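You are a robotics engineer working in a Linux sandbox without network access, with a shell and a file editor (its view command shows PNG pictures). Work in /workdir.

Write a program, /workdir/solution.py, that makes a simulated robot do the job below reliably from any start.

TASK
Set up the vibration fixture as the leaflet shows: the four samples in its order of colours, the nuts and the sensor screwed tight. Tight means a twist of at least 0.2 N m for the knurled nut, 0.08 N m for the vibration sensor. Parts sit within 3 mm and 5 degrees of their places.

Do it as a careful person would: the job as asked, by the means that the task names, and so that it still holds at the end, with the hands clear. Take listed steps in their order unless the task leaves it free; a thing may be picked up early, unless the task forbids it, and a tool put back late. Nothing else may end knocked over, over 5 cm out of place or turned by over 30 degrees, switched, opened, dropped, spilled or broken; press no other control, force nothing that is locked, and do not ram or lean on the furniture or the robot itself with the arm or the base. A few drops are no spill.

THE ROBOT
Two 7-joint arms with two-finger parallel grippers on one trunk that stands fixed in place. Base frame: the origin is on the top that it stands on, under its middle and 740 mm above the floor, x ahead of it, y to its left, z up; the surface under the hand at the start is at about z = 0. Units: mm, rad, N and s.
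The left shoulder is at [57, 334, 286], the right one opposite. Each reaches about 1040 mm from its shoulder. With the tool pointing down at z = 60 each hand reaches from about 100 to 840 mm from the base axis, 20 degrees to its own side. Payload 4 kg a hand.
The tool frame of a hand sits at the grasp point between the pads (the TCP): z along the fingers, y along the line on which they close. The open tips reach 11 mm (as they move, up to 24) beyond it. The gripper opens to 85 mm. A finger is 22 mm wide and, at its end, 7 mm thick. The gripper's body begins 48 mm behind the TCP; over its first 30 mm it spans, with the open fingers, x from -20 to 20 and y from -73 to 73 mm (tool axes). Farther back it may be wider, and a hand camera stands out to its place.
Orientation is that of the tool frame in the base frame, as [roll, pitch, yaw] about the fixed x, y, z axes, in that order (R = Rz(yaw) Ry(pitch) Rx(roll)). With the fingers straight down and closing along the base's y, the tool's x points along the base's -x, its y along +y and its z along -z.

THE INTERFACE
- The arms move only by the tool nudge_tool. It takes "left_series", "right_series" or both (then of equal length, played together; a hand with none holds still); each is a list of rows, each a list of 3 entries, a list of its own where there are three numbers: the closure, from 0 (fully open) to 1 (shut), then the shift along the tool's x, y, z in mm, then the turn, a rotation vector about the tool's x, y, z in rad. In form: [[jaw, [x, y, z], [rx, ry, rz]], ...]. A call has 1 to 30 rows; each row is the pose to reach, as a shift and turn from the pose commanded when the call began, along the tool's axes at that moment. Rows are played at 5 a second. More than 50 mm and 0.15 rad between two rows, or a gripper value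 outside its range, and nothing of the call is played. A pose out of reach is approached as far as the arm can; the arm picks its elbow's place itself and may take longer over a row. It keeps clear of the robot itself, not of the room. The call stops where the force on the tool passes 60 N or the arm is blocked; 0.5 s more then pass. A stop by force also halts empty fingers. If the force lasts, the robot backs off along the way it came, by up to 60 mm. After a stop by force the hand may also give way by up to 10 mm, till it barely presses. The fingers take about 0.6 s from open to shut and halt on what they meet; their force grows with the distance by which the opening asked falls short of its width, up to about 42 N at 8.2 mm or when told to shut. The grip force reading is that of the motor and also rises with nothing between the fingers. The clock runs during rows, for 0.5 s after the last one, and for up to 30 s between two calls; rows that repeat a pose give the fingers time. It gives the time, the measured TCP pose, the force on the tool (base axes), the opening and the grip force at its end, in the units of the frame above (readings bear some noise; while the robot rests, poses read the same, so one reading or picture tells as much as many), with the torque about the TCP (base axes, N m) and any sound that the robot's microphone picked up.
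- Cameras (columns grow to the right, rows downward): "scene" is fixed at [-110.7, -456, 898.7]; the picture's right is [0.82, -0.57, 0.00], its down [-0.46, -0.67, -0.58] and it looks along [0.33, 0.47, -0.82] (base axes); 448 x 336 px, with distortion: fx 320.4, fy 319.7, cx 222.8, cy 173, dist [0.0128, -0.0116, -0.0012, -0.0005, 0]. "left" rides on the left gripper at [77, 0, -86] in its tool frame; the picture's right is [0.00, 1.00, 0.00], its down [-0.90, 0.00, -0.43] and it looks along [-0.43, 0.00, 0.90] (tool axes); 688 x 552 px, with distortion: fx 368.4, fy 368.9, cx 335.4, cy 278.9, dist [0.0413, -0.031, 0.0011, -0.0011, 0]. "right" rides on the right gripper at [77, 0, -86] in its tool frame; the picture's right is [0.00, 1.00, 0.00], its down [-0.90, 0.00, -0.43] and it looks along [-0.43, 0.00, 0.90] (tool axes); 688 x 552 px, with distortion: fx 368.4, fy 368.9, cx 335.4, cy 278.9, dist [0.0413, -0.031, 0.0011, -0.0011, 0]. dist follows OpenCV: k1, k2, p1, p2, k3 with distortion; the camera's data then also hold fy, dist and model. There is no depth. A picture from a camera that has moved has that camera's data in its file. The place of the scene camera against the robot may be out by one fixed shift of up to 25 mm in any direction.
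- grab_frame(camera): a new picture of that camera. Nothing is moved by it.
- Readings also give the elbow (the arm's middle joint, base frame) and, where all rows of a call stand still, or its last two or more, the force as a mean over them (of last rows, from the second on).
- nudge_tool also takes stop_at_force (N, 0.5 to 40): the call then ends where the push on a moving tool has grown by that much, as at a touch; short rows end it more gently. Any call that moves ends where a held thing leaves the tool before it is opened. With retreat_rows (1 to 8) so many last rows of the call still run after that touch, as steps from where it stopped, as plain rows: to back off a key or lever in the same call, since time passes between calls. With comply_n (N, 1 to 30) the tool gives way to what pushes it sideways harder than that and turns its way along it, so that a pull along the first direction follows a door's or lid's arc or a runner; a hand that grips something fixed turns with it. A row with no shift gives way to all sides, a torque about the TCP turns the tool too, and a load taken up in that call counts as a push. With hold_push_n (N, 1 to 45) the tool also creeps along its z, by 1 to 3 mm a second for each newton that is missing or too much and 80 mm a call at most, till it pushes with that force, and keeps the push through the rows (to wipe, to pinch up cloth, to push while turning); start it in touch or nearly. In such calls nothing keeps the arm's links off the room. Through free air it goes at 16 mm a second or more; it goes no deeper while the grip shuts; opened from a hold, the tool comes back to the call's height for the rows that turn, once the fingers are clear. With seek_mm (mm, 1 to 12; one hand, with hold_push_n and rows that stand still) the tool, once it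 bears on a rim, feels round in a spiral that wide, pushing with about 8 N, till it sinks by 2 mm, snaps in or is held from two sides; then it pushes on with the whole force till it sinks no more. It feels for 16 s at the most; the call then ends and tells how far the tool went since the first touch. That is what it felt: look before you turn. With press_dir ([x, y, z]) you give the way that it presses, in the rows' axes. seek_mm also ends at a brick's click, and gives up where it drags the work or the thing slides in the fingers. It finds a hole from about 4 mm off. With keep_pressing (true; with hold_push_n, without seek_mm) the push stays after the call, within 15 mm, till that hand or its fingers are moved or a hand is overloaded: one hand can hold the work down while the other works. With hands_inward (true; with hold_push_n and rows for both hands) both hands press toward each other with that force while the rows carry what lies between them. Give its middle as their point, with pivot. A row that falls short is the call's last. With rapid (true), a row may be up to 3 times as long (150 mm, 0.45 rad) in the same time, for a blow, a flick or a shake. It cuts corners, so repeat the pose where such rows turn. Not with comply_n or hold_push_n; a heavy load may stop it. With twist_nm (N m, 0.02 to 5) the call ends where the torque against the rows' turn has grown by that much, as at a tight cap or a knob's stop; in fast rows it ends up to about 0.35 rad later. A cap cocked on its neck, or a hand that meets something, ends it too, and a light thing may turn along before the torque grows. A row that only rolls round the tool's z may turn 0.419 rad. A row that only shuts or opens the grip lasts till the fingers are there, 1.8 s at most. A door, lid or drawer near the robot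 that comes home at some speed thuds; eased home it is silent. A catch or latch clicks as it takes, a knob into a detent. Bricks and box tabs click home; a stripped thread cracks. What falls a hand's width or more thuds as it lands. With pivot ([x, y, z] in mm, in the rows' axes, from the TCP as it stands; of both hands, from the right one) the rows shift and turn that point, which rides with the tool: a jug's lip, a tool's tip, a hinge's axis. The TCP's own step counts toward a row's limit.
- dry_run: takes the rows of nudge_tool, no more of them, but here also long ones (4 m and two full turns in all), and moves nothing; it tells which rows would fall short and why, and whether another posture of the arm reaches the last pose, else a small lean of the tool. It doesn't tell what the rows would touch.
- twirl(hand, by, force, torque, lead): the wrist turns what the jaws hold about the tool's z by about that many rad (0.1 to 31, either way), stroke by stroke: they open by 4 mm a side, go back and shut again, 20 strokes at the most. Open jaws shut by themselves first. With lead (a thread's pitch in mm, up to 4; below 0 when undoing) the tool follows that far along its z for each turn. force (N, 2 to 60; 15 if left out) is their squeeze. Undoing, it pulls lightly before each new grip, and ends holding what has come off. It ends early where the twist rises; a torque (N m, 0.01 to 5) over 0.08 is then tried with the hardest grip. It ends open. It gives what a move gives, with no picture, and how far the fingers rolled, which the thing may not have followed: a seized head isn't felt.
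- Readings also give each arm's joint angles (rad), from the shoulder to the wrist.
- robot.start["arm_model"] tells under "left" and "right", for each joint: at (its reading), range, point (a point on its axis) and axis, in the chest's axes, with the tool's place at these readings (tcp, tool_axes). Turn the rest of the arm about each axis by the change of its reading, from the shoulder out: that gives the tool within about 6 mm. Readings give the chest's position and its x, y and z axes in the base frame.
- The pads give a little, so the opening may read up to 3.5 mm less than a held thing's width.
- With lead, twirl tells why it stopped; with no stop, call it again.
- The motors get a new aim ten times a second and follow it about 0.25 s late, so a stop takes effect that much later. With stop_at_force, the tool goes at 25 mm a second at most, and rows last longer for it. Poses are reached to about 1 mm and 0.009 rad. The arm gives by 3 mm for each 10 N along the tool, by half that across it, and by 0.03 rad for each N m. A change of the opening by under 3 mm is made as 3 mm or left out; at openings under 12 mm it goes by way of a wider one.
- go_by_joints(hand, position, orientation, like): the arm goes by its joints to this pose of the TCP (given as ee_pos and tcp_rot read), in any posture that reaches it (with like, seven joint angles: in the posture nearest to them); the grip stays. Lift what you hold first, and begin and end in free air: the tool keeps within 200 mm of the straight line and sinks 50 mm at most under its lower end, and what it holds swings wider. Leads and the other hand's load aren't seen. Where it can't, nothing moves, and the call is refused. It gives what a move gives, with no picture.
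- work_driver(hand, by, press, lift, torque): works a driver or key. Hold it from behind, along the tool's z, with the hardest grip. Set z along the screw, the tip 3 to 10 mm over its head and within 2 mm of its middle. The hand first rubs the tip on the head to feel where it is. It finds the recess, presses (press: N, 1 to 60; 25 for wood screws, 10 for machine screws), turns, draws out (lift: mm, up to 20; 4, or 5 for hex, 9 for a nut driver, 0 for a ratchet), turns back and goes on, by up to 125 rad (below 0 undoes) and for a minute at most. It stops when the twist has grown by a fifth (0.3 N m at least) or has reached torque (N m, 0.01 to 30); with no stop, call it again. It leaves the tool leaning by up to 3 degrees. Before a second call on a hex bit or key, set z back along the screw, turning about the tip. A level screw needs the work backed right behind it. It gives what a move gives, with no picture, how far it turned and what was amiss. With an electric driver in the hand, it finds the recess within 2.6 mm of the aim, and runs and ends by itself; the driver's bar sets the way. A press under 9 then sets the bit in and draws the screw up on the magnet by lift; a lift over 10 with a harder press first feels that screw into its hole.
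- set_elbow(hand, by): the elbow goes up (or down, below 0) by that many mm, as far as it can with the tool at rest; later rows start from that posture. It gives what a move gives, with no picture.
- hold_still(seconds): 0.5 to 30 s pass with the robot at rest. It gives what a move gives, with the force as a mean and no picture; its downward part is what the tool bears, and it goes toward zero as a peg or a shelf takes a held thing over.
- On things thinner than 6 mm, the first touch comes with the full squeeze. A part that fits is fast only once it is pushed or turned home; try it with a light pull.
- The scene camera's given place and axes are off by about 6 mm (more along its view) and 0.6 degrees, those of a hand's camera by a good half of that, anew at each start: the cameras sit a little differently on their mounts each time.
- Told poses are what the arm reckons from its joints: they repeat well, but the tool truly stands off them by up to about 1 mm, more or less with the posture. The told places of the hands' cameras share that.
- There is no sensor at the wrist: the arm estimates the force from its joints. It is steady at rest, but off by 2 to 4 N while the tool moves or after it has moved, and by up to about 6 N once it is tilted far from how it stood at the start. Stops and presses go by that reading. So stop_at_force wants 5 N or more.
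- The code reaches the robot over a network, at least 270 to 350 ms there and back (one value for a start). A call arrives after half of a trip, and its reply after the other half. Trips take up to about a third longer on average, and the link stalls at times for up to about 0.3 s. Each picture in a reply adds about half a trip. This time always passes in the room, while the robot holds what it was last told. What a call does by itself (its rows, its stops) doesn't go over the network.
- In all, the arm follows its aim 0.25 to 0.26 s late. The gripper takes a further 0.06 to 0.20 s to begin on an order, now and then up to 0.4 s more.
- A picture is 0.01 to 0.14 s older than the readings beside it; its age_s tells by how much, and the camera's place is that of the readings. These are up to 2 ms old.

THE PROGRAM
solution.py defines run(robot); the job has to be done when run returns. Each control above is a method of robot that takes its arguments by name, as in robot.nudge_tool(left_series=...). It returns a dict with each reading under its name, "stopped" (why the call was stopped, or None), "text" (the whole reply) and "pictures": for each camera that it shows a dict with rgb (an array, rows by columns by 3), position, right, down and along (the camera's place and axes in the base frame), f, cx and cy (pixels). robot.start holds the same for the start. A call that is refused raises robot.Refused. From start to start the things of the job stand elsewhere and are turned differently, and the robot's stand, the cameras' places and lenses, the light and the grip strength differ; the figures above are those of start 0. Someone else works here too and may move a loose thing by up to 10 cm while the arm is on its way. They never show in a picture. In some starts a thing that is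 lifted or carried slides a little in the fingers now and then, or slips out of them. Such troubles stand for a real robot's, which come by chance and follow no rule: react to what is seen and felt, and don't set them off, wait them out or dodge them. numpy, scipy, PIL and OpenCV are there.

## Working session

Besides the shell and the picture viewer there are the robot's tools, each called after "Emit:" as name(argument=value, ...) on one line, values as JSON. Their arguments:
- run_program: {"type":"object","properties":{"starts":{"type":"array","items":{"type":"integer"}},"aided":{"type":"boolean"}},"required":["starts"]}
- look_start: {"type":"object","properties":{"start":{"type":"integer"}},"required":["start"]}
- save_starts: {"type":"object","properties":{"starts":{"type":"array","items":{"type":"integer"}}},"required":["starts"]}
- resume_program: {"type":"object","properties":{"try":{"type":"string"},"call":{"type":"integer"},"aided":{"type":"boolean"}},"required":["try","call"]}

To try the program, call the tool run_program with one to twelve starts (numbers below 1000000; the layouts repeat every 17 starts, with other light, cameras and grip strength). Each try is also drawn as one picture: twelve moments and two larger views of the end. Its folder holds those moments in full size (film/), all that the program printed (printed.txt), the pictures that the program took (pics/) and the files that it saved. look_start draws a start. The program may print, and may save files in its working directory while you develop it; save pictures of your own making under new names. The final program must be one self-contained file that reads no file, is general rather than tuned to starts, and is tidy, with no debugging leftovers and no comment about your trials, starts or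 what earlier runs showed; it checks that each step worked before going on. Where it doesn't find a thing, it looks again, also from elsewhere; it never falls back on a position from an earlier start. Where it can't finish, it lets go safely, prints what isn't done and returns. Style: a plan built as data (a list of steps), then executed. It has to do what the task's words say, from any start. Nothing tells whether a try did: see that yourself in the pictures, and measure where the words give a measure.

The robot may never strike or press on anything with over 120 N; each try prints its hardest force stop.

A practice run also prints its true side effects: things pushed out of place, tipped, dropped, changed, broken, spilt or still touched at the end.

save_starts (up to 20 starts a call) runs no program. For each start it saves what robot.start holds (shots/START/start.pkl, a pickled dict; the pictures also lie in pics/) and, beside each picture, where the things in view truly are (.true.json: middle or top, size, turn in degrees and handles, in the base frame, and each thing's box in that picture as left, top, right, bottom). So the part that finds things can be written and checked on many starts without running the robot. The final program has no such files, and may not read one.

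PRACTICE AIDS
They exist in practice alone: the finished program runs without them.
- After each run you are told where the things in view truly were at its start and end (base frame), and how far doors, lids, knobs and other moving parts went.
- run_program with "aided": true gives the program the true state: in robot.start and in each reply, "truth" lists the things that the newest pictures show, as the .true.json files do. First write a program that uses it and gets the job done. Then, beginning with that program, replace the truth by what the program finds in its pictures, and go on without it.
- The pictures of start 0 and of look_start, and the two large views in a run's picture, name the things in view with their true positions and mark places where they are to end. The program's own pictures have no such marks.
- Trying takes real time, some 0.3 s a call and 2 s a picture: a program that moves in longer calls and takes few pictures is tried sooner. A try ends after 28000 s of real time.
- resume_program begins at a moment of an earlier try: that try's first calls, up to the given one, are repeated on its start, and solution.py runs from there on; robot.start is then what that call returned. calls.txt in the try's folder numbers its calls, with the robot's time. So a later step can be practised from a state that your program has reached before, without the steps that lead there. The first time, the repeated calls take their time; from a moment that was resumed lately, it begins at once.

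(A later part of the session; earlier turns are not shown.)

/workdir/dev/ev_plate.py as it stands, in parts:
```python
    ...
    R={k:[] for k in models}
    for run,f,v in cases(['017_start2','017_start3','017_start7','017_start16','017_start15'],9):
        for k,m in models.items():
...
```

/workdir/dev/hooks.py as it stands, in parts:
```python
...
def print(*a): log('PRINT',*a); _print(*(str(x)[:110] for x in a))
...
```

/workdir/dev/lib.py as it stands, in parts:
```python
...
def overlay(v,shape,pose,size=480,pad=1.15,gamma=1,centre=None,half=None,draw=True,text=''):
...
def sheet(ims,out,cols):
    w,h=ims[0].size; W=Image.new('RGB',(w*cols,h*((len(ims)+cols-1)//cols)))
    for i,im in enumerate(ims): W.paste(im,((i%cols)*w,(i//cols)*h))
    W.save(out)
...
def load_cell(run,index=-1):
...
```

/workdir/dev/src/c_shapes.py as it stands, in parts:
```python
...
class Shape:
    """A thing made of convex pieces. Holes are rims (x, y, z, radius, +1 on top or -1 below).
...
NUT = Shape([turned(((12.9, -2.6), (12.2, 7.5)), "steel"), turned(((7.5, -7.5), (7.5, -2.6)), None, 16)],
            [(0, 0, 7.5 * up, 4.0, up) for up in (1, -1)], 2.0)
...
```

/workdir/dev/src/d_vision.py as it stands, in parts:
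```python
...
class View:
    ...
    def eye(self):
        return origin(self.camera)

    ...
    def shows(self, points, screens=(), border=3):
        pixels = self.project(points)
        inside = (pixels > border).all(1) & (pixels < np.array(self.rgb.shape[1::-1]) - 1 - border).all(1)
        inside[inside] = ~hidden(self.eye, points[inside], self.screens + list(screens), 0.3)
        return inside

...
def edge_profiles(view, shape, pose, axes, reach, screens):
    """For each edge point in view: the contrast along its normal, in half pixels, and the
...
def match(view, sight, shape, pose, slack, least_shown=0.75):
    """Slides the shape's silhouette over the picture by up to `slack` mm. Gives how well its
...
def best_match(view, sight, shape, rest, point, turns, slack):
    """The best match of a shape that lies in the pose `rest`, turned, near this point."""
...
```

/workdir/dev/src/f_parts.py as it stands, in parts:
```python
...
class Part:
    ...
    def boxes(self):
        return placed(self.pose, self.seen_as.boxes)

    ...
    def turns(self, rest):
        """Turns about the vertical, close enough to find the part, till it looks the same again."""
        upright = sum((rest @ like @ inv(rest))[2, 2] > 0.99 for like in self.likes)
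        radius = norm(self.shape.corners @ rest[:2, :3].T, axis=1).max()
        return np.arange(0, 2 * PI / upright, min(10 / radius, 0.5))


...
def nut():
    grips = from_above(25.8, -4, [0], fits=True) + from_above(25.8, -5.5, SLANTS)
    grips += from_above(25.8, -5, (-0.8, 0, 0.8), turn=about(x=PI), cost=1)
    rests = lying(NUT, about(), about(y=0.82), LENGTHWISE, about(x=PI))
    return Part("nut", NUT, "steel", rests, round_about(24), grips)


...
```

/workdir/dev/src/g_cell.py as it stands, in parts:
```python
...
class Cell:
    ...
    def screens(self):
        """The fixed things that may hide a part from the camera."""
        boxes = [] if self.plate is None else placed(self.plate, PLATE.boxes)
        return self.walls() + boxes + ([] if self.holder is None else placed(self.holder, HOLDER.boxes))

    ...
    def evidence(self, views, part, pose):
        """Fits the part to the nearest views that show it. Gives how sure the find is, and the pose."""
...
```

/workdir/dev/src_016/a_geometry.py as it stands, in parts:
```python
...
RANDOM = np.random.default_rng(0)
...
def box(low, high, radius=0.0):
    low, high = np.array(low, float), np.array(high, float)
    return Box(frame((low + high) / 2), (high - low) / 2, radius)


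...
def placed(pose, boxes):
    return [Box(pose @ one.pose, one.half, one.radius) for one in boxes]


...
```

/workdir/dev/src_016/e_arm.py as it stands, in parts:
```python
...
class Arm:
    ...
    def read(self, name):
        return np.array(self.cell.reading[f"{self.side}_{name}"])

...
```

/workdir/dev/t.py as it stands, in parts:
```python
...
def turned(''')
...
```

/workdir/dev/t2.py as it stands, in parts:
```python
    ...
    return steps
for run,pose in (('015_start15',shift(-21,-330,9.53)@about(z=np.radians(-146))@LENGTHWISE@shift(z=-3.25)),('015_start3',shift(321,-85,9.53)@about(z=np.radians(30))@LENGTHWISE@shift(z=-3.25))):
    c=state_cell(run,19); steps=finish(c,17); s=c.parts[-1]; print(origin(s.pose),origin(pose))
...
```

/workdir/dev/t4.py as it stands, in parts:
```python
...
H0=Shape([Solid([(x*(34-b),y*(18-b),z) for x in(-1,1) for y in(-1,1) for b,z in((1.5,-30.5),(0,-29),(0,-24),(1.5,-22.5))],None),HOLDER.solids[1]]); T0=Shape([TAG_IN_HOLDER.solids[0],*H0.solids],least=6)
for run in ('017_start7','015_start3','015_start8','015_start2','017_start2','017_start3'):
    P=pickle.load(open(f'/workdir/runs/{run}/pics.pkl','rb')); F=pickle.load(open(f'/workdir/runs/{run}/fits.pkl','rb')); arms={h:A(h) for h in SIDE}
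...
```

```bash
cd /workdir && cat > dev/t8.py <<'E'
exec(open('dev/lib.py').read())
c,V=load_cell('019_start7'); n=nut(); n.handled=True; c.parts=[n]; ims=[]
for r in (0,3):
  for i in (117,138,139,143,147,148):
    v=V[i]; t=min((t for t in v.truth if 'nut' in t['name']),key=lambda t:norm(np.array(t['centre'])-(469,45,8)))
    sight=v.sight(8,c.screens()); pose=best_match(v,sight,NUT,n.rests[r],np.array(t['centre']),n.turns(n.rests[r]),12)[1]
    s,pose=c.evidence([v],n,pose); m=match(v,sight,NUT,pose,2,0.5)[0]
    ims.append(overlay(v,NUT,pose,size=330,centre=t['centre'],half=45,text=f"{i} rest {r} true tilt {t['tilt']} sure {s:.2f} match {m:.2f}"))
sheet(ims,'dev/m1.png',6)
E
python3 dev/t8.py
```

```text
(no output)
```

View /workdir/dev/m1.png

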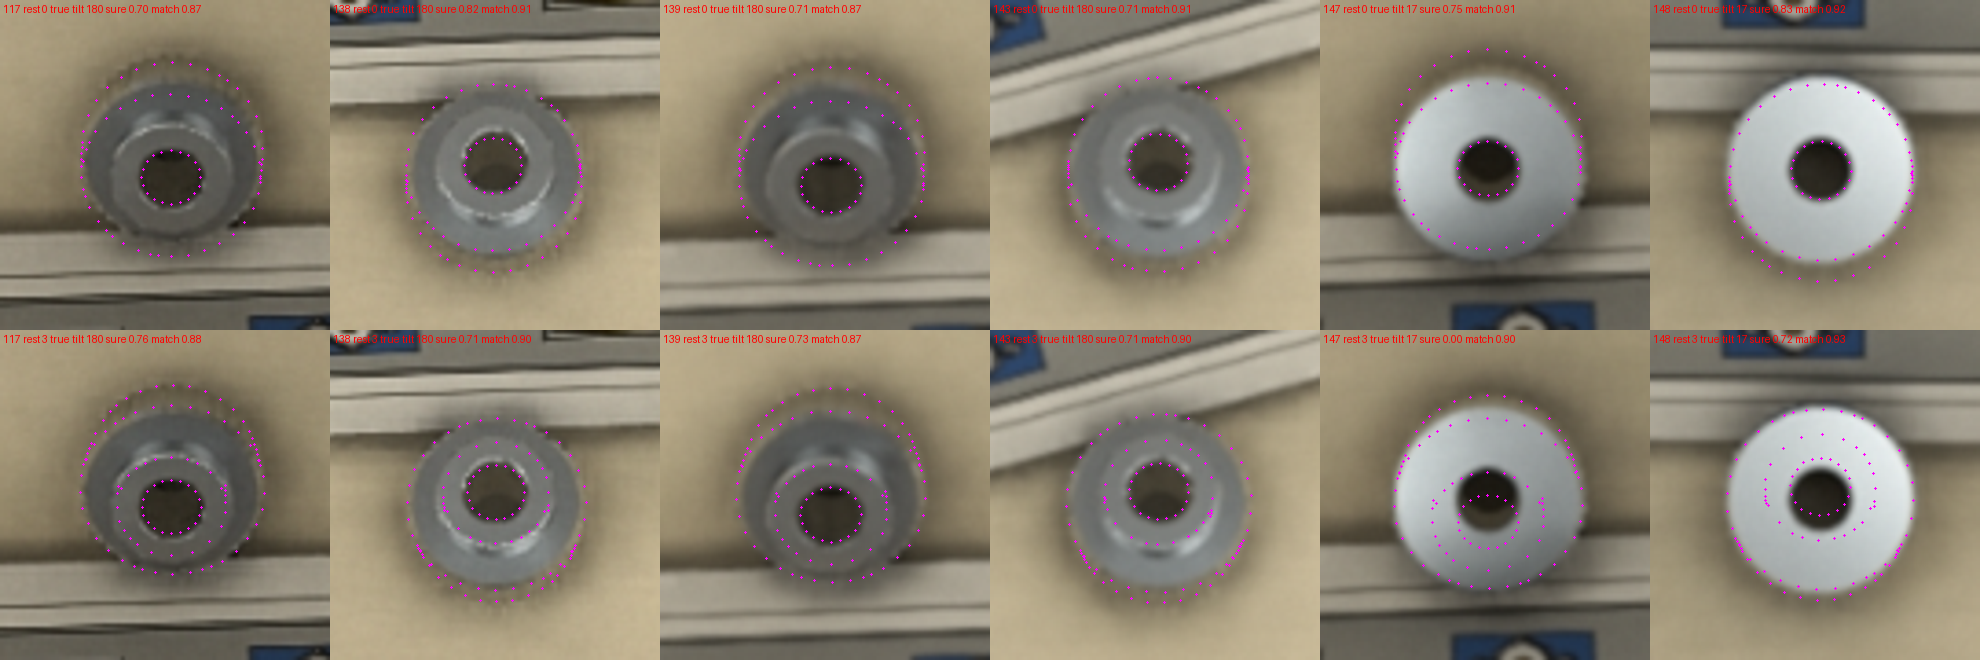

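```bash
cd /workdir && cat > dev/t8.py <<'E'
exec(open('dev/lib.py').read())
import glob
cases=[]
for run in ['019_start7','015_start15','015_start2','015_start3','015_start8','016_start15','017_start16','017_start7']:
    c,V=load_cell(run); seen=set()
    for i,v in enumerate(V):
        if v is None: continue
        for t in v.truth or []:
            if 'nut' in t['name'] and t['centre'][2]<14 and norm(v.eye-t['centre'])<260 and v.shows(np.array([t['centre']],float)+[(0,0,8)],c.screens(),border=40)[0] and v.opening>60:
                key=(tuple(t['centre']),)
                if t['tilt']>5 or key not in seen and RANDOM.random()<0.5: cases.append((run,i,v,t,c.screens()))
                seen.add(key)
print(len(cases))
for v in [x[2] for x in cases]: v.masks
class C(Cell):
    def __init__(s,scr): s.scr=scr; s.parts=[]
    def screens(s): return s.scr
for rb in (7.5,8.1):
  NUT=Shape([turned(((12.9,-2.6),(12.2,7.5)),"steel"),turned(((rb,-7.5),(rb,-2.6)),None,16 if rb==7.5 else 24)],[(0,0,7.5*up,4.0,up) for up in (1,-1)],2.0)
  n=nut(); n.handled=True
  BOSS=Shape([turned(((rb,-7.5),(rb,-3)),None,24)],spacing=0.7); n2=nut(); n2.mark=BOSS
  print('boss',rb)
  for run,i,v,t,scr in sorted(cases,key=lambda x:x[3]['tilt']):
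    c=C(scr); sight=v.sight(8,scr); row=[]
    for rest in n.rests:
        pose=best_match(v,sight,NUT,rest,np.array(t['centre']),n.turns(rest),12)[1]; s,pose=c.evidence([v],n,pose)
        con,_=edge_profiles(v,BOSS,pose,np.eye(3),1,placed(pose,[box((-8,-8,-2.6),(8,8,7.5))]) if pose[2,2]<0.9 else placed(pose,NUT.boxes[:1]))
        row.append(f'{s:.2f}({len(con):3d} {np.percentile(con.max(1),30) if len(con) else 0:.3f} {np.percentile(con.max(1),60) if len(con) else 0:.3f})')
    if rb>8 or t['tilt']>5: print(run,i,t['tilt'],round(norm(v.eye-t['centre'])),*row)
E
python3 dev/t8.py
```

```text
Traceback (most recent call last):
  File "/workdir/dev/t8.py", line 9, in <module>
    if 'nut' in t['name'] and t['centre'][2]<14 and norm(v.eye-t['centre'])<260 and v.shows(np.array([t['centre']],float)+[(0,0,8)],c.screens(),border=40)[0] and v.opening>60:
                                                                                                                                                                  ^^^^^^^^^
AttributeError: 'View' object has no attribute 'opening'
```

```bash
cd /workdir && sed -i "s/v.opening>60/v.reading[v.arm.side+'_grip_width']>60/; s/for run in \['019_start7'/for run in ['019_start7'/" dev/t8.py && sed -i "s/    c,V=load_cell(run); seen=set()/    c,V=load_cell(run); seen=set(); __import__('gc').collect()/" dev/t8.py && python3 dev/t8.py
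```

```text
Traceback (most recent call last):
  File "/workdir/dev/t8.py", line 5, in <module>
    c,V=load_cell(run); seen=set(); __import__('gc').collect()
        ~~~~~~~~~^^^^^
  File "<string>", line 52, in load_cell
  File "<string>", line 44, in load_pics
FileNotFoundError: [Errno 2] No such file or directory: '/workdir/runs/016_start15/pics.pkl'
```

```bash
cd /workdir && sed -i "s/'016_start15',//" dev/t8.py && python3 dev/t8.py
```

```text
45
boss 7.5
019_start7 147 17 184 0.73(  0 0.000 0.000) 0.80(  8 0.082 0.089) 0.50( 55 0.015 0.215) 0.64(110 0.009 0.020)
019_start7 148 17 187 0.81(  0 0.000 0.000) 0.66( 13 0.097 0.109) 0.54(109 0.006 0.015) 0.72(110 0.004 0.006)
019_start7 149 17 189 0.87(  0 0.000 0.000) 0.00( 21 0.006 0.040) 0.00( 80 0.016 0.078) 0.68( 96 0.005 0.007)
015_start15 69 47 200 0.37(  0 0.000 0.000) 0.74( 34 0.042 0.060) 0.47( 46 0.030 0.045) 0.31(112 0.028 0.064)
015_start15 70 47 187 0.34(  0 0.000 0.000) 0.49( 34 0.022 0.029) 0.00(114 0.018 0.026) 0.38(114 0.024 0.041)
015_start15 140 90 188 0.51(  0 0.000 0.000) 0.00( 32 0.018 0.024) 0.76( 36 0.091 0.109) 0.49(111 0.084 0.181)
015_start2 37 90 185 0.46( 17 0.124 0.141) 0.00(114 0.010 0.043) 0.66(110 0.006 0.007) 0.48(114 0.038 0.131)
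015_start3 86 90 200 0.52(  0 0.000 0.000) 0.00( 21 0.014 0.017) 0.59( 69 0.021 0.034) 0.00( 67 0.033 0.097)
015_start3 92 90 200 0.36(  0 0.000 0.000) 0.00( 21 0.020 0.029) 0.00( 57 0.021 0.035) 0.50( 85 0.036 0.095)
015_start3 94 90 186 0.44( 17 0.070 0.093) 0.00(110 0.010 0.019) 0.63(109 0.008 0.011) 0.41(114 0.026 0.054)
015_start3 96 90 201 0.46(  0 0.000 0.000) 0.00( 23 0.036 0.062) 0.65( 65 0.042 0.056) 0.51( 67 0.034 0.061)
019_start7 84 180 173 0.84(  0 0.000 0.000) 0.62( 19 0.064 0.076) 0.45(114 0.016 0.052) 0.72(103 0.045 0.076)
019_start7 117 180 191 0.68(  0 0.000 0.000) 0.66(  9 0.059 0.062) 0.48( 38 0.050 0.068) 0.75(110 0.062 0.078)
019_start7 138 180 197 0.82(  0 0.000 0.000) 0.66( 13 0.054 0.059) 0.50( 39 0.057 0.191) 0.71(110 0.051 0.069)
019_start7 139 180 186 0.69(  0 0.000 0.000) 0.70( 10 0.056 0.057) 0.00( 39 0.032 0.077) 0.73(110 0.040 0.060)
019_start7 143 180 191 0.71(  0 0.000 0.000) 0.66( 13 0.048 0.051) 0.51(109 0.022 0.054) 0.70(112 0.036 0.046)
015_start2 33 180 196 0.74(  0 0.000 0.000) 0.64( 13 0.013 0.015) 0.00( 42 0.021 0.299) 0.70(112 0.041 0.069)
015_start3 33 180 183 0.67(  0 0.000 0.000) 0.68( 15 0.009 0.022) 0.45( 37 0.008 0.019) 0.78(112 0.021 0.056)
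015_start3 36 180 182 0.66(  0 0.000 0.000) 0.57( 11 0.009 0.023) 0.51( 32 0.057 0.121) 0.78(110 0.025 0.089)
015_start3 39 180 183 0.67(  0 0.000 0.000) 0.56( 11 0.015 0.026) 0.52( 39 0.016 0.285) 0.77(110 0.027 0.095)
015_start3 59 180 180 0.71(  0 0.000 0.000) 0.63( 15 0.018 0.018) 0.00( 43 0.038 0.125) 0.71(111 0.041 0.062)
015_start3 63 180 187 0.63(  0 0.000 0.000) 0.00( 11 0.010 0.013) 0.00(112 0.031 0.049) 0.68(111 0.038 0.080)
015_start3 75 180 187 0.64(  0 0.000 0.000) 0.52( 11 0.038 0.054) 0.00( 39 0.023 0.030) 0.78(112 0.060 0.104)
015_start3 78 180 185 0.63(  0 0.000 0.000) 0.59( 18 0.016 0.030) 0.49( 38 0.112 0.130) 0.74(111 0.027 0.064)
boss 8.1
019_start7 102 0 189 0.91(  0 0.000 0.000) 0.78( 13 0.017 0.027) 0.00(122 0.007 0.033) 0.74(119 0.004 0.005)
019_start7 118 0 187 0.93(  0 0.000 0.000) 0.60( 40 0.009 0.020) 0.00(123 0.015 0.029) 0.69(121 0.008 0.013)
019_start7 122 0 191 0.84(  0 0.000 0.000) 0.76( 13 0.016 0.020) 0.00(122 0.007 0.023) 0.64(119 0.005 0.006)
019_start7 153 0 184 0.88(  0 0.000 0.000) 0.77( 13 0.017 0.029) 0.00( 62 0.030 0.095) 0.70(120 0.004 0.006)
015_start15 24 0 245 0.88(  0 0.000 0.000) 0.75( 13 0.016 0.023) 0.00(122 0.012 0.040) 0.63(120 0.003 0.004)
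015_start15 130 0 185 0.86(  0 0.000 0.000) 0.74( 13 0.013 0.018) 0.00(122 0.013 0.037) 0.68(119 0.007 0.009)
015_start2 4 0 255 0.93(  0 0.000 0.000) 0.71( 16 0.009 0.012) 0.00(124 0.009 0.033) 0.70(122 0.006 0.009)
015_start2 28 0 222 0.91(  0 0.000 0.000) 0.52( 22 0.008 0.052) 0.00(124 0.012 0.041) 0.74(124 0.007 0.011)
015_start3 20 0 233 0.88(  0 0.000 0.000) 0.85( 15 0.016 0.018) 0.43(122 0.024 0.088) 0.68(120 0.007 0.010)
015_start3 29 0 228 0.92(  0 0.000 0.000) 0.54( 20 0.010 0.025) 0.55( 72 0.009 0.030) 0.71(122 0.005 0.009)
015_start8 10 0 258 0.99(  0 0.000 0.000) 0.49( 24 0.030 0.037) 0.00( 66 0.014 0.055) 0.77( 98 0.004 0.006)
015_start8 20 0 236 0.88(  0 0.000 0.000) 0.71( 18 0.022 0.025) 0.00( 80 0.010 0.045) 0.00(120 0.003 0.004)
015_start8 20 0 259 0.88(  0 0.000 0.000) 0.63( 13 0.045 0.049) 0.00( 74 0.018 0.042) 0.72(102 0.004 0.009)
015_start8 32 0 188 0.81(  0 0.000 0.000) 0.68( 13 0.020 0.024) 0.00( 66 0.021 0.079) 0.00(121 0.005 0.008)
015_start8 36 0 187 0.81(  0 0.000 0.000) 0.71( 13 0.015 0.020) 0.00( 64 0.031 0.085) 0.00(121 0.005 0.007)
017_start16 11 0 243 0.86(  0 0.000 0.000) 0.71( 14 0.025 0.032) 0.00(120 0.014 0.052) 0.00(120 0.008 0.010)
017_start16 36 0 256 0.91(  0 0.000 0.000) 0.70(124 0.057 0.097) 0.62( 11 0.038 0.041) 0.78( 78 0.010 0.065)
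017_start16 48 0 240 0.97(  0 0.000 0.000) 0.67(122 0.045 0.155) 0.56( 26 0.011 0.043) 0.73( 94 0.006 0.040)
017_start16 113 0 186 0.90(  0 0.000 0.000) 0.85( 13 0.029 0.035) 0.00(122 0.011 0.063) 0.72(120 0.007 0.010)
017_start7 91 0 189 0.90(  0 0.000 0.000) 0.79( 13 0.019 0.028) 0.00( 95 0.014 0.050) 0.70(121 0.006 0.009)
017_start7 125 0 190 0.85(  0 0.000 0.000) 0.75( 13 0.021 0.034) 0.48( 62 0.029 0.061) 0.66(119 0.006 0.008)
019_start7 147 17 184 0.76(  0 0.000 0.000) 0.79( 13 0.086 0.099) 0.57( 69 0.021 0.167) 0.64(119 0.005 0.010)
019_start7 148 17 187 0.82(  0 0.000 0.000) 0.69( 17 0.096 0.109) 0.51(119 0.021 0.151) 0.74(119 0.004 0.005)
019_start7 149 17 189 0.84(  0 0.000 0.000) 0.00( 24 0.061 0.090) 0.00( 85 0.020 0.070) 0.67(101 0.006 0.009)
015_start15 69 47 200 0.41(  0 0.000 0.000) 0.73( 41 0.044 0.057) 0.00( 52 0.019 0.046) 0.31(119 0.033 0.057)
015_start15 70 47 187 0.41(  0 0.000 0.000) 0.00( 39 0.016 0.020) 0.00(122 0.016 0.023) 0.32(123 0.022 0.040)
015_start15 140 90 188 0.54(  0 0.000 0.000) 0.00( 36 0.017 0.033) 0.75( 43 0.089 0.111) 0.57(119 0.045 0.116)
015_start2 37 90 185 0.00( 19 0.010 0.015) 0.00(119 0.005 0.007) 0.66(119 0.005 0.008) 0.48(123 0.035 0.113)
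015_start3 86 90 200 0.34(  0 0.000 0.000) 0.00( 26 0.009 0.017) 0.00( 63 0.020 0.026) 0.00( 74 0.030 0.078)
015_start3 92 90 200 0.37(  0 0.000 0.000) 0.00( 26 0.016 0.020) 0.51( 65 0.018 0.033) 0.45( 89 0.027 0.072)
015_start3 94 90 186 0.00( 19 0.043 0.048) 0.00(120 0.010 0.019) 0.63(119 0.008 0.010) 0.40(123 0.025 0.045)
015_start3 96 90 201 0.48(  0 0.000 0.000) 0.00( 28 0.047 0.075) 0.62( 71 0.036 0.054) 0.47( 74 0.031 0.051)
019_start7 84 180 173 0.82(  0 0.000 0.000) 0.64( 24 0.063 0.073) 0.46(122 0.016 0.048) 0.80(114 0.059 0.101)
019_start7 117 180 191 0.67(  0 0.000 0.000) 0.67( 13 0.051 0.081) 0.38( 44 0.047 0.067) 0.84(119 0.070 0.091)
019_start7 138 180 197 0.83(  0 0.000 0.000) 0.60( 17 0.067 0.116) 0.45( 45 0.045 0.054) 0.77(119 0.057 0.084)
019_start7 139 180 186 0.69(  0 0.000 0.000) 0.67( 22 0.045 0.050) 0.00( 42 0.021 0.039) 0.78(119 0.052 0.073)
019_start7 143 180 191 0.68(  0 0.000 0.000) 0.65( 17 0.041 0.048) 0.00(119 0.020 0.043) 0.76(120 0.038 0.062)
015_start2 33 180 196 0.77(  0 0.000 0.000) 0.64( 20 0.012 0.014) 0.51( 52 0.063 0.204) 0.75(119 0.048 0.082)
015_start3 33 180 183 0.79(  0 0.000 0.000) 0.69( 27 0.016 0.029) 0.00( 44 0.018 0.029) 0.79(119 0.023 0.061)
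015_start3 36 180 182 0.63(  0 0.000 0.000) 0.00( 22 0.020 0.025) 0.49( 36 0.096 0.129) 0.80(119 0.057 0.109)
015_start3 39 180 183 0.68(  0 0.000 0.000) 0.56( 22 0.010 0.022) 0.50( 50 0.038 0.047) 0.80(120 0.052 0.107)
015_start3 59 180 180 0.73(  0 0.000 0.000) 0.65( 19 0.015 0.017) 0.00( 57 0.027 0.127) 0.73(121 0.046 0.087)
015_start3 63 180 187 0.64(  0 0.000 0.000) 0.00( 15 0.008 0.012) 0.00(122 0.029 0.051) 0.69(121 0.039 0.096)
015_start3 75 180 187 0.00(  0 0.000 0.000) 0.58( 15 0.020 0.039) 0.00( 44 0.039 0.282) 0.79(119 0.049 0.087)
015_start3 78 180 185 0.67(  0 0.000 0.000) 0.58( 28 0.030 0.043) 0.48( 43 0.022 0.037) 0.72(120 0.044 0.067)
```

```bash
cd /workdir && ls && ls dev dev/src && wc -l dev/src/*.py && cat dev/build.sh
```

```text
dev
pics
runs
shots
solution.py
start0
dev:
base.py
build.sh
cal0.pkl
cal0.py
ed.py
ev_bars.py
ev_plan.py
ev_plate.py
ev_samples.py
ev_samples2.py
ev_spot.py
ev_tight.py
g0.py
hooks.py
lefts.png
lib.py
m1.png
m2.png
m3.png
mont.py
resume.py
resume_data.py
scenes.png
sf.py
sf2.py
src
src_013b
src_016
t.py
t2.py
t3.py
t4.py
t5.py
t6.py
t7.py
t8.py
tab.py
tl.py
x_bias.py
x_rare.py
x_steps.py
x_survey.py

dev/src:
a_geometry.py
b_body.py
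c_shapes.py
d_vision.py
e_arm.py
f_parts.py
g_cell.py
h_handling.py
i_job.py
   179 dev/src/a_geometry.py
   121 dev/src/b_body.py
   157 dev/src/c_shapes.py
   332 dev/src/d_vision.py
   262 dev/src/e_arm.py
   160 dev/src/f_parts.py
   255 dev/src/g_cell.py
   280 dev/src/h_handling.py
   332 dev/src/i_job.py
  2078 total
#!/bin/bash
# usage: build.sh [extra files]
cd /workdir; cat dev/src/*.py "$@" > solution.py; python3 -c "import ast;ast.parse(open('solution.py').read())" && wc -l solution.py
```

```bash
cd /workdir && cat dev/src/a_*.py dev/src/b_*.py dev/src/c_*.py
```

```text
"""Sets up the vibration fixture as its leaflet shows.

The hand cameras are calibrated on the hole pattern of the base plate, the parts are found by
fitting their shapes to the pictures, and the job is a list of steps (see `plan`) that are
carried out and checked one by one. Units: mm, rad, N. Poses are 4 x 4 matrices.
"""
import itertools
from collections import namedtuple
from contextlib import suppress
from dataclasses import dataclass, field
from functools import cached_property, partial

import cv2
import numpy as np
from numpy.linalg import inv, norm
from scipy.optimize import least_squares
from scipy.spatial import ConvexHull
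from scipy.spatial.transform import Rotation

PI = np.pi
RANDOM = np.random.default_rng(0)


class Trouble(Exception):
    """Something did not work out; the step that met it may be tried again."""


class NoWay(Trouble):
    """An arm can't get to a pose."""


# ---------------------------------------------------------------------------------------------
# Geometry
# ---------------------------------------------------------------------------------------------

def frame(position=(0, 0, 0), turn=(0, 0, 0)):
    """Pose, or stack of poses, from a position and a rotation vector."""
    position, turn = np.broadcast_arrays(np.asarray(position, float), np.asarray(turn, float))
    pose = np.tile(np.eye(4), position.shape[:-1] + (1, 1))
    pose[..., :3, :3] = Rotation.from_rotvec(np.array(turn)).as_matrix()
    pose[..., :3, 3] = position
    return pose


def shift(x=0, y=0, z=0):
    return frame((x, y, z))


def about(x=0, y=0, z=0):
    return frame(turn=(x, y, z))


def apply(pose, points):
    """Points (n, 3) carried by a pose or by each of a stack of poses."""
    return np.asarray(points) @ np.swapaxes(pose[..., :3, :3], -1, -2) + pose[..., None, :3, 3]


def origin(pose):
    return pose[..., :3, 3]


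def turn_of(pose):
    return Rotation.from_matrix(pose[..., :3, :3]).as_rotvec()


def heading(pose):
    return np.arctan2(pose[1, 0], pose[0, 0])


def wrap(angle):
    return (angle + PI) % (2 * PI) - PI


def gap(first, second):
    """Distance and angle between two poses."""
    between = inv(first) @ second
    return norm(origin(between)), norm(turn_of(between))


def moved_to(pose, position):
    return shift(*(position - origin(pose))) @ pose


def mean_pose(poses):
    return frame(origin(poses).mean(0), Rotation.from_matrix(poses[:, :3, :3]).mean().as_rotvec())


def round_about(count, axis=(0, 0, 1)):
    return frame(turn=np.arange(count)[:, None] * 2 * PI / count * np.array(axis))


def pointing_down(yaw=0, pitch=0, roll=0):
    """Tool orientation. At yaw 0 the camera is on the robot's side and looks ahead;
    a positive pitch swings the fingers away from the camera's side."""
    return about(z=yaw) @ about(y=-pitch) @ about(x=roll) @ about(y=PI)


def station(tool, near_yaw=0.0):
    """A tool pose as x, y, z, the turn about the vertical and two components of the lean from it."""
    axis = np.cross(tool[:3, 2], (0, 0, 1))
    lean = axis / max(norm(axis), 1e-9) * np.arccos(np.clip(-tool[2, 2], -1, 1))
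    yaw = heading(frame(turn=-lean) @ tool @ about(y=PI))
    return np.r_[origin(tool), near_yaw + wrap(yaw - near_yaw), lean[:2]]


def through(stations, step=30.0, turn_step=0.12):
    """Evenly spaced tool poses from the first station (left out) through the others."""
    points = []
    for start, end in zip(stations, stations[1:]):
        way = end - start
        count = int(np.ceil(max(norm(way[:3]) / step, (abs(way[3]) + norm(way[4:])) / turn_step, 1e-6)))
        points += [start + way * row / count for row in range(1, count + 1)]
    points = np.array(points)
    return (frame(points[:, :3], np.c_[points[:, 4:], np.zeros(len(points))])
            @ frame(turn=points[:, 3:4] * (0, 0, 1)) @ about(y=PI))


def glide(start, *goals, step=30.0):
    """Tool poses along straight lines from the start through the goals."""
    stations = [station(start)]
    for goal in goals:
        stations.append(station(goal, stations[-1][3]))
    return through(stations, step)


Box = namedtuple("Box", "pose half radius", defaults=(0.0,))
Box.__doc__ = "An obstacle: a box with these half sizes, grown all round by a radius."


def box(low, high, radius=0.0):
    low, high = np.array(low, float), np.array(high, float)
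    return Box(frame((low + high) / 2), (high - low) / 2, radius)


def rod(start, end, radius):
    start, end = np.array(start, float), np.array(end, float)
    turn = Rotation.align_vectors([end - start], [(0, 0, 1)])[0].as_rotvec()
    return Box(frame((start + end) / 2, turn), np.array((0, 0, norm(end - start) / 2)), radius)


def placed(pose, boxes):
    return [Box(pose @ one.pose, one.half, one.radius) for one in boxes]


def clearance(centres, radii, boxes, enough=60.0):
    """Least distance, up to `enough`, from each set of balls (..., n, 3) to the boxes."""
    sets = centres.reshape(-1, *centres.shape[-2:])
    least = np.full(len(sets), enough)
    columns = np.ascontiguousarray(sets.transpose(2, 0, 1), np.float32)
    low, high = (columns - radii).min(2).T, (columns + radii).max(2).T
    for one in boxes:
        axes, middle = one.pose[:3, :3], origin(one.pose)
        reach = np.abs(axes) @ one.half + one.radius + least[:, None]
        near = ((low < middle + reach) & (high > middle - reach)).all(1)
        if near.any():
            local = np.tensordot(axes.T.astype(np.float32), columns[:, near], 1)
            out = np.abs(local - (middle @ axes)[:, None, None]) - one.half[:, None, None]
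            distance = np.sqrt((np.maximum(out, 0) ** 2).sum(0)) + np.minimum(out.max(0), 0)
            least[near] = np.minimum(least[near], (distance - radii).min(1) - one.radius)
    return least.reshape(centres.shape[:-2])


def hidden(eye, points, boxes, margin=0.0):
    """Which of the points have a box between them and the eye, or lie in one."""
    found = np.zeros(len(points), bool)
    rays = np.ascontiguousarray((points - eye).T)
    directions = rays / (np.sqrt((rays ** 2).sum(0)) + 1e-9)
    for one in boxes:
        half, towards = one.half + one.radius + margin, origin(one.pose) - eye
        slack = towards @ towards - half @ half
        near = np.flatnonzero(towards @ directions > (np.sqrt(slack) if slack > 0 else -np.inf))
        if len(near):
            middle, way = towards @ one.pose[:3, :3], one.pose[:3, :3].T @ rays[:, near] + 1e-9
            low, high = (middle - half)[:, None] / way, (middle + half)[:, None] / way
            enter, leave = np.minimum(low, high).max(0), np.maximum(low, high).min(0)
            found[near] |= (enter < leave) & (enter < 1) & (leave > 0)
    return found


# ---------------------------------------------------------------------------------------------
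# The robot's body
# ---------------------------------------------------------------------------------------------

SIDE = {"left": 1, "right": -1}
UPPER_ARM, FOREARM, WRIST_TO_TCP = 421.0, 314.0, 310.0
JOINT_LIMIT = np.array((3.054, 2.199, 3.054, 2.531, 3.054, 2.042, 3.054))
SWIVELS = np.radians(np.arange(-75, 76, 15))
FULL_OPENING = 85.0
CAMERA_AT = np.array((77.0, 0.0, -86.0))

MAST = [Box(shift(z=10), np.array((0, 0, 15.0)), 48), box((-85, -15, 92), (70, 15, 106), 14),
        rod((6, 0, 100), (-158, 0, 718), 22), rod((-150, 0, 790), (-90, 0, 810), 70)]


def shoulder(side):
    return np.array((60.0, 330.0 * SIDE[side], 286.0))


def column(side):
    """The fixed foot of an arm, and the shoulder that turns on it."""
    x, y, z = shoulder(side)
    return [rod((x, y, 0), (x, y, z), 47), box((x - 62, y - 30, 0), (x, y + 30, 120)),
            rod((x, y, z - 45), (x, y, z), 62)]


def tip_reach(opening):
    """How far the finger tips stand out beyond the TCP."""
    return np.sqrt(57.15 ** 2 - (opening / 2 - 4.9) ** 2) - 32.6


def finger_boxes(opening):
    """The gripper as the hand camera sees it, in the tool frame."""
    tip, inner = tip_reach(opening), opening / 2
    one = [box((-11.7, inner - 0.3, tip - 38), (11.7, inner + 8, tip - 1.5)),
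           box((-9, inner + 5, tip - 40), (9, inner + 15, tip - 8)),
           box((-14, inner + 2, tip - 58), (14, inner + 26, tip - 38)),
           box((-20, max(inner - 2, 1.5), -80), (20, inner + 24, tip - 50)),
           box((-14, inner + 16, -90), (14, 78, tip - 48))]
    return one + placed(about(z=PI), one) + [box((-38, -42, -140), (38, 42, -74))]


def hand_balls(opening):
    """Centres and radii of balls that fill the hand up to the wrist, in the tool frame."""
    tip, inner = tip_reach(opening), opening / 2
    half = [(x, inner + 3.5, tip - back, 3.5) for x in (-7.5, -2.5, 2.5, 7.5) for back in (3.5, 9, 17, 26, 35)]
    half += [(x, inner + 8, tip - back, 5) for x in (-3, 3) for back in (16, 24, 32)]
    half += [(0, inner + 13, tip - 47, 13), (0, inner + 17, tip - 62, 16), (0, 55, -72, 19), (0, 25, -68, 20),
             (55, 22, -155, 25)]
    balls = half + [(x, -y, z, radius) for x, y, z, radius in half]
    balls += [(82, 0, -98, 22), (58, 0, -115, 20), (0, 0, -WRIST_TO_TCP, 52)]
    balls += [(0, 0, z, 40) for z in (-105, -140, -180, -220, -265)]
    balls = np.array(balls, float)
    return balls[:, :3], balls[:, 3]


def euler_zyz(turns, sign):
    """The angles of three joints (roll, bend, roll) for these rotations, with the bend's sign given."""
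    return (np.arctan2(sign * turns[..., 1, 2], sign * turns[..., 0, 2]),
            sign * np.arccos(np.clip(turns[..., 2, 2], -1, 1)),
            np.arctan2(sign * turns[..., 2, 1], -sign * turns[..., 2, 0]))


def postures(side, tools):
    """Joint angles (n, swivels, 7) and elbows for n tool poses, with the elbow up; and the wrists."""
    wrist = origin(tools) - WRIST_TO_TCP * tools[:, :3, 2]
    reach = wrist - shoulder(side)
    length = norm(reach, axis=1, keepdims=True)
    along = reach / length
    length = np.clip(length, UPPER_ARM - FOREARM + 1, UPPER_ARM + FOREARM - 1)
    across = np.cross(along, (0, 0, 1.0))
    across /= norm(across, axis=1, keepdims=True) + 1e-9
    foot = (UPPER_ARM ** 2 - FOREARM ** 2 + length ** 2) / (2 * length)
    out = np.cos(SWIVELS)[:, None] * np.cross(across, along)[:, None] + np.sin(SWIVELS)[:, None] * across[:, None]
    upper = ((foot * along)[:, None] + np.sqrt(UPPER_ARM ** 2 - foot ** 2)[:, None] * out) / UPPER_ARM
    lower = ((length * along)[:, None] - UPPER_ARM * upper) / FOREARM
    hinge = np.cross(upper, lower)
    hinge /= norm(hinge, axis=-1, keepdims=True)
    upper_axes = np.stack((np.cross(hinge, upper), hinge, upper), -1)
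    lower_axes = np.stack((np.cross(hinge, lower), hinge, lower), -1)
    in_wrist = np.swapaxes(lower_axes, -1, -2) @ (tools[:, None, :3, :3] * (-1, -1, 1))
    ahead, aside = (upper[..., :2] * along[:, None, :2]).sum(-1), (upper * across[:, None]).sum(-1)
    first = euler_zyz(upper_axes, np.where(ahead > -0.5 * np.abs(aside), 1, -1))
    last = euler_zyz(in_wrist, np.where(in_wrist[..., 0, 2] > -0.6 * np.abs(in_wrist[..., 1, 2]), 1, -1))
    bend = np.arccos(np.clip((upper * lower).sum(-1), -1, 1))
    sign = SIDE[side]
    joints = np.stack((*first, bend, *last), -1) * (-sign, 1, sign, 1, sign, 1, sign)
    return joints, shoulder(side) + UPPER_ARM * upper, wrist


def rated_postures(side, tools, robot, room):
    """The strain of each posture for each tool pose (inf if it can't be taken), and the postures.
    The arm picks its elbow's place with no regard to the room, so all likely places must clear it."""
    joints, elbow, wrist = postures(side, tools)
    share = np.linspace(0, 1, 6)[:, None]
    upper = shoulder(side) + share[1:] * (elbow - shoulder(side))[..., None, :]
    lower = elbow[..., None, :] + share[1:] * (wrist[:, None] - elbow)[..., None, :]
    links = np.concatenate((upper, lower), -2)
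    free = np.minimum(clearance(links, 48.0, robot), clearance(links[:, 2:-2:2], 60.0, room).min(1, keepdims=True))
    spare = (JOINT_LIMIT - np.abs(joints)) / (1, 1, 1, 0.3, 1, 0.6, 2.0)
    lean = joints[:, len(SWIVELS) // 2, 1:2]
    bearing = np.abs(np.arctan2(*(wrist - shoulder(side)).T[1::-1]))[:, None]
    shortfalls = (8 * (np.maximum(0.6 - spare, 0) ** 2).sum(-1), 0.6 * SWIVELS ** 2, (1 - free / 60) ** 2,
                  6 * (0.4 - joints[..., 5]).clip(0, 0.4), 6 * (0.7 - joints[..., 3]).clip(0),
                  10 * (0.25 - lean).clip(0), 3 * (bearing - 1.7).clip(0))
    barred = ((spare.min(-1) < 0.08) | (free < 0) | (joints[..., 3] < 0.3) | (elbow[..., 2] < 380)
              | (lean < -0.1) | (bearing > 2.85))
    return np.where(barred, np.inf, sum(shortfalls)), joints


def strain_along(strain, joints, first_roll):
    """The least strain with which the arm follows a way without its last joint passing its stop.
    Each pose that it can't take counts 1000; the last one counts much, as the arm is to work there."""
    neighbours = np.abs(SWIVELS - SWIVELS[:, None]) < 0.3
    total, roll = np.zeros(len(SWIVELS)), np.full(len(SWIVELS), first_roll)
    for cost, next_roll in zip(np.where(np.isinf(strain), 1000, strain), joints[..., 6]):
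        total = cost + np.where(neighbours & (np.abs(next_roll[:, None] - roll) < 4.5), total, np.inf).min(1)
        roll = next_roll
    return (total + 12 * (cost - cost.min()).clip(max=10)).min()


# ---------------------------------------------------------------------------------------------
# The shapes of the things
# ---------------------------------------------------------------------------------------------

class Solid:
    """A convex piece of a thing, and the material that it looks like (None if that can't be relied on)."""

    def __init__(self, points, look):
        self.points, self.look = np.array(points, float), look
        self.hull = ConvexHull(self.points)
        self.planes = np.unique(self.hull.equations.round(6), axis=0)

    def depth(self, points):
        return -(points @ self.planes[:, :3].T + self.planes[:, 3]).max(1)

    def hides(self, eye, points):
        start = self.planes[:, :3] @ eye + self.planes[:, 3] + 0.1
        rate = (points - eye) @ self.planes[:, :3].T + 1e-12
        crossing = -start / rate
        enter = np.where(rate < 0, crossing, 0).max(1)
        return enter < np.where(rate > 0, crossing, 1).min(1).clip(max=1)

    def coloured(self, pose, eye):
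        """The corners of the faces that show the material. Bright metal mirrors the table,
        save for the faces that mirror what is above."""
        points = apply(pose, self.points)
        if self.look != "steel":
            return points
        normals, ray = self.hull.equations[:, :3] @ pose[:3, :3].T, points.mean(0) - eye
        facing = normals @ ray
        return points[np.unique(self.hull.simplices[(facing < 0) & (ray[2] > 2 * facing * normals[:, 2])])]

    def edges(self, spacing, least):
        """Rows of: a point on an edge, the edge's direction, and the normals of its two faces."""
        rows = []
        for face, (corners, neighbours) in enumerate(zip(self.hull.simplices, self.hull.neighbors)):
            for opposite, other in enumerate(neighbours):
                first, second = self.hull.equations[[face, other], :3]
                if other > face and first @ second < 0.9999:
                    start, end = self.points[np.delete(corners, opposite)]
                    count = max(least, int(norm(end - start) / spacing + RANDOM.random()))
                    rows += [np.r_[start + (end - start) * (k + 0.5) / count, (end - start) / norm(end - start),
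                                   first, second] for k in range(count)]
        return np.array(rows)


def cuboid(low, high, look):
    return Solid(list(itertools.product(*zip(low, high))), look)


def bevelled(low, high, bevel, look):
    corners = np.array(list(itertools.product(*zip(low, high))))
    inward = bevel * np.sign(corners.mean(0) - corners)
    return Solid(np.vstack([corners + inward * others for others in 1 - np.eye(3)]), look)


def turned(profile, look, sides=32, at=np.eye(4)):
    """A round or many-sided piece about z, from pairs of corner radius and height."""
    angles = (np.arange(sides) + 0.5) * 2 * PI / sides
    return Solid(apply(at, [(r * np.cos(a), r * np.sin(a), z) for r, z in profile for a in angles]), look)


class Shape:
    """A thing made of convex pieces. Holes are rims (x, y, z, radius, +1 on top or -1 below).
    Its edges are kept as points at this spacing, at least so many on each."""

    def __init__(self, solids, holes=(), spacing=2.5, least=0):
        self.solids = solids
        angles = np.arange(20) * PI / 10
        circle = np.c_[np.cos(angles), np.sin(angles), 0 * angles]
        self.rims = [((x, y, z) + radius * circle, np.array((0, 0, facing))) for x, y, z, radius, facing in holes]
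        self.boxes = [box(solid.points.min(0), solid.points.max(0)) for solid in solids]
        self.corners = np.vstack([solid.points for solid in solids])
        self.radius = norm(self.corners, axis=1).max()
        edges = []
        for solid in solids:
            rows = solid.edges(spacing, least)
            for other in solids:
                if other is not solid:
                    rows = rows[other.depth(rows[:, :3]) < -0.05]
            edges.append(rows)
        for rim, facing in self.rims:
            edges.append(np.c_[rim, np.roll(circle, 5, 0), 0 * rim + facing, 0 * rim])
        self.edges = np.vstack(edges)
        cells = (self.edges[:, :3] // 7).astype(int)
        self.skin = self.edges[np.unique(cells, axis=0, return_index=True)[1], :3]

    def outline(self, eye):
        """Points and directions of the edges that show from the eye, in the shape's own frame."""
        points, directions, first, second = np.hsplit(self.edges, 4)
        faces = [((eye - points) * normal).sum(1) > 0 for normal in (first, second)]
        shown = (faces[0] != faces[1]) | (faces[0] & ((first * second).sum(1) < 0.85))
        points, directions = points[shown], directions[shown]
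        free = ~np.any([solid.hides(eye, points) for solid in self.solids], axis=0)
        return points[free], directions[free]


STUD_U, STUD_V, STUD_TOP = 32.0, 96.0, 54.0
VEES = (63.0, 21.0, -21.0, -63.0)
PLATE_TOP = 18.0
BLOCK_AT, SLOT_AT = (-86.0, 45.0), (-90.0, -50.0)
STUDS = [(u, v) for u in (STUD_U, -STUD_U) for v in (STUD_V, -STUD_V)]
PLATE_DOTS = np.array([(u, v, 0.0) for u in (0, -58) for v in range(-100, 101, 25)])
LENGTHWISE = about(y=PI / 2)


def plate_shape():
    """Its origin is on the top face between the studs; x points to the back, y to the left."""
    (block_u, block_v), (slot_u, slot_v) = BLOCK_AT, SLOT_AT
    stud = ((4, 0), (4, STUD_TOP - 1.5), (3.2, STUD_TOP))
    return Shape([bevelled((-108, -122, -PLATE_TOP), (58, 122, 0), 2.0, "grey"),
                  cuboid((slot_u - 4.8, slot_v - 28.7, 0), (slot_u + 4.8, slot_v + 28.7, 15), "black")]
                 + [turned(stud, "grey", 16, shift(u, v)) for u, v in STUDS]
                 + [turned(((3, 0), (3, 12)), "grey", 16, shift(block_u, block_v + v)) for v in (-14, 14)],
                 [(u, v, 0, 1.7, 1) for u, v, _ in PLATE_DOTS])


def saddle_shape():
    marks = (108, *VEES, -108)
    solids = [cuboid((-108, -11, -10), (108, 11, 0), "black")]
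    for high, low in zip(marks, marks[1:]):
        top = (low + 10 * (low > -108), high - 10 * (high < 108))
        solids.append(Solid([(x, y, z) for y in (-11, 11) for z, span in ((0, (low, high)), (10, top)) for x in span],
                            "black"))
    return Shape(solids, [(x, 0, 10 * up, 4.4, up) for x in (-STUD_V, STUD_V) for up in (1, -1)], 3.0)


def sample_shape(colour):
    return Shape([turned(((14.6, -13), (14.6, 13)), colour, 8, LENGTHWISE)]
                 + [turned(((9, 13 * end), (9, 44.3 * end)), "grey", at=LENGTHWISE) for end in (1, -1)]
                 + [turned(((7.9, 44.3 * end), (4.2, 56.5 * end)), colour, at=LENGTHWISE) for end in (1, -1)])


PLATE, SADDLE = plate_shape(), saddle_shape()
BAR = Shape([cuboid((-108, -11, -6), (108, 11, 6), "gold")],
            [(x, 0, 6 * up, 4.4, up) for x in (-STUD_V, STUD_V) for up in (1, -1)], 3.0)
NUT = Shape([turned(((12.9, -2.6), (12.2, 7.5)), "steel"), turned(((7.5, -7.5), (7.5, -2.6)), None, 16)],
            [(0, 0, 7.5 * up, 4.0, up) for up in (1, -1)], 2.0)
BLOCK = Shape([cuboid((-23, -12, -10), (23, 12, 10), "blue"), turned(((2.5, 10), (2.5, 17)), None, 16)],
              [(x, 0, 10 * up, 3.3, up) for x in (-14, 14) for up in (1, -1)], 2.0)
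BLOCK_STUD = Shape([turned(((2.5, 11), (2.5, 17)), None, 16)], spacing=0.4)
SENSOR = Shape([turned(((11, -13), (11, -4)), "steel", 6), turned(((9, -4), (9, 12.5)), "steel"),
                turned(((3, 12.5), (3, 19.5)), "gold", 16)], [(0, 0, -13, 3.0, -1)], 1.5)
TAG = Shape([cuboid((-25, -1.5, -22.5), (25, 1.5, 22.5), "yellow")], least=12)
LETTERING = Shape([cuboid((-18, -1.9, 7), (18, 1.9, 12), None)], spacing=1.0)
HOLDER = Shape([bevelled((-34, -18, -30.5), (34, 18, -22.5), 1.5, None),
                cuboid((-28.7, -4.8, -22.5), (28.7, 4.8, -7.5), None)])
TAG_IN_HOLDER = Shape([cuboid((-25, -1.5, -7.5), (25, 1.5, 22.5), "yellow"), *HOLDER.solids], least=6)

# The leaflet's origin is the middle of its lower edge; x points away from the reader.
LEANING = about(y=PI / 6)
LEAFLET = Shape([Solid(apply(LEANING, list(itertools.product((0, 2), (-210, 210), (0, 306)))), "white")], spacing=8.0)
LEAFLET_STAND = placed(LEANING, [box((0, -210, 0), (4, 210, 306), 2)]) + [
    box((0, -210, 0), (195, 210, 3)), box((80, -210, 0), (190, 210, 130)), box((140, -210, 0), (170, 210, 240))]
PANEL_AT, PANEL_SCALE = (-102.0, 60.0), 0.42
```

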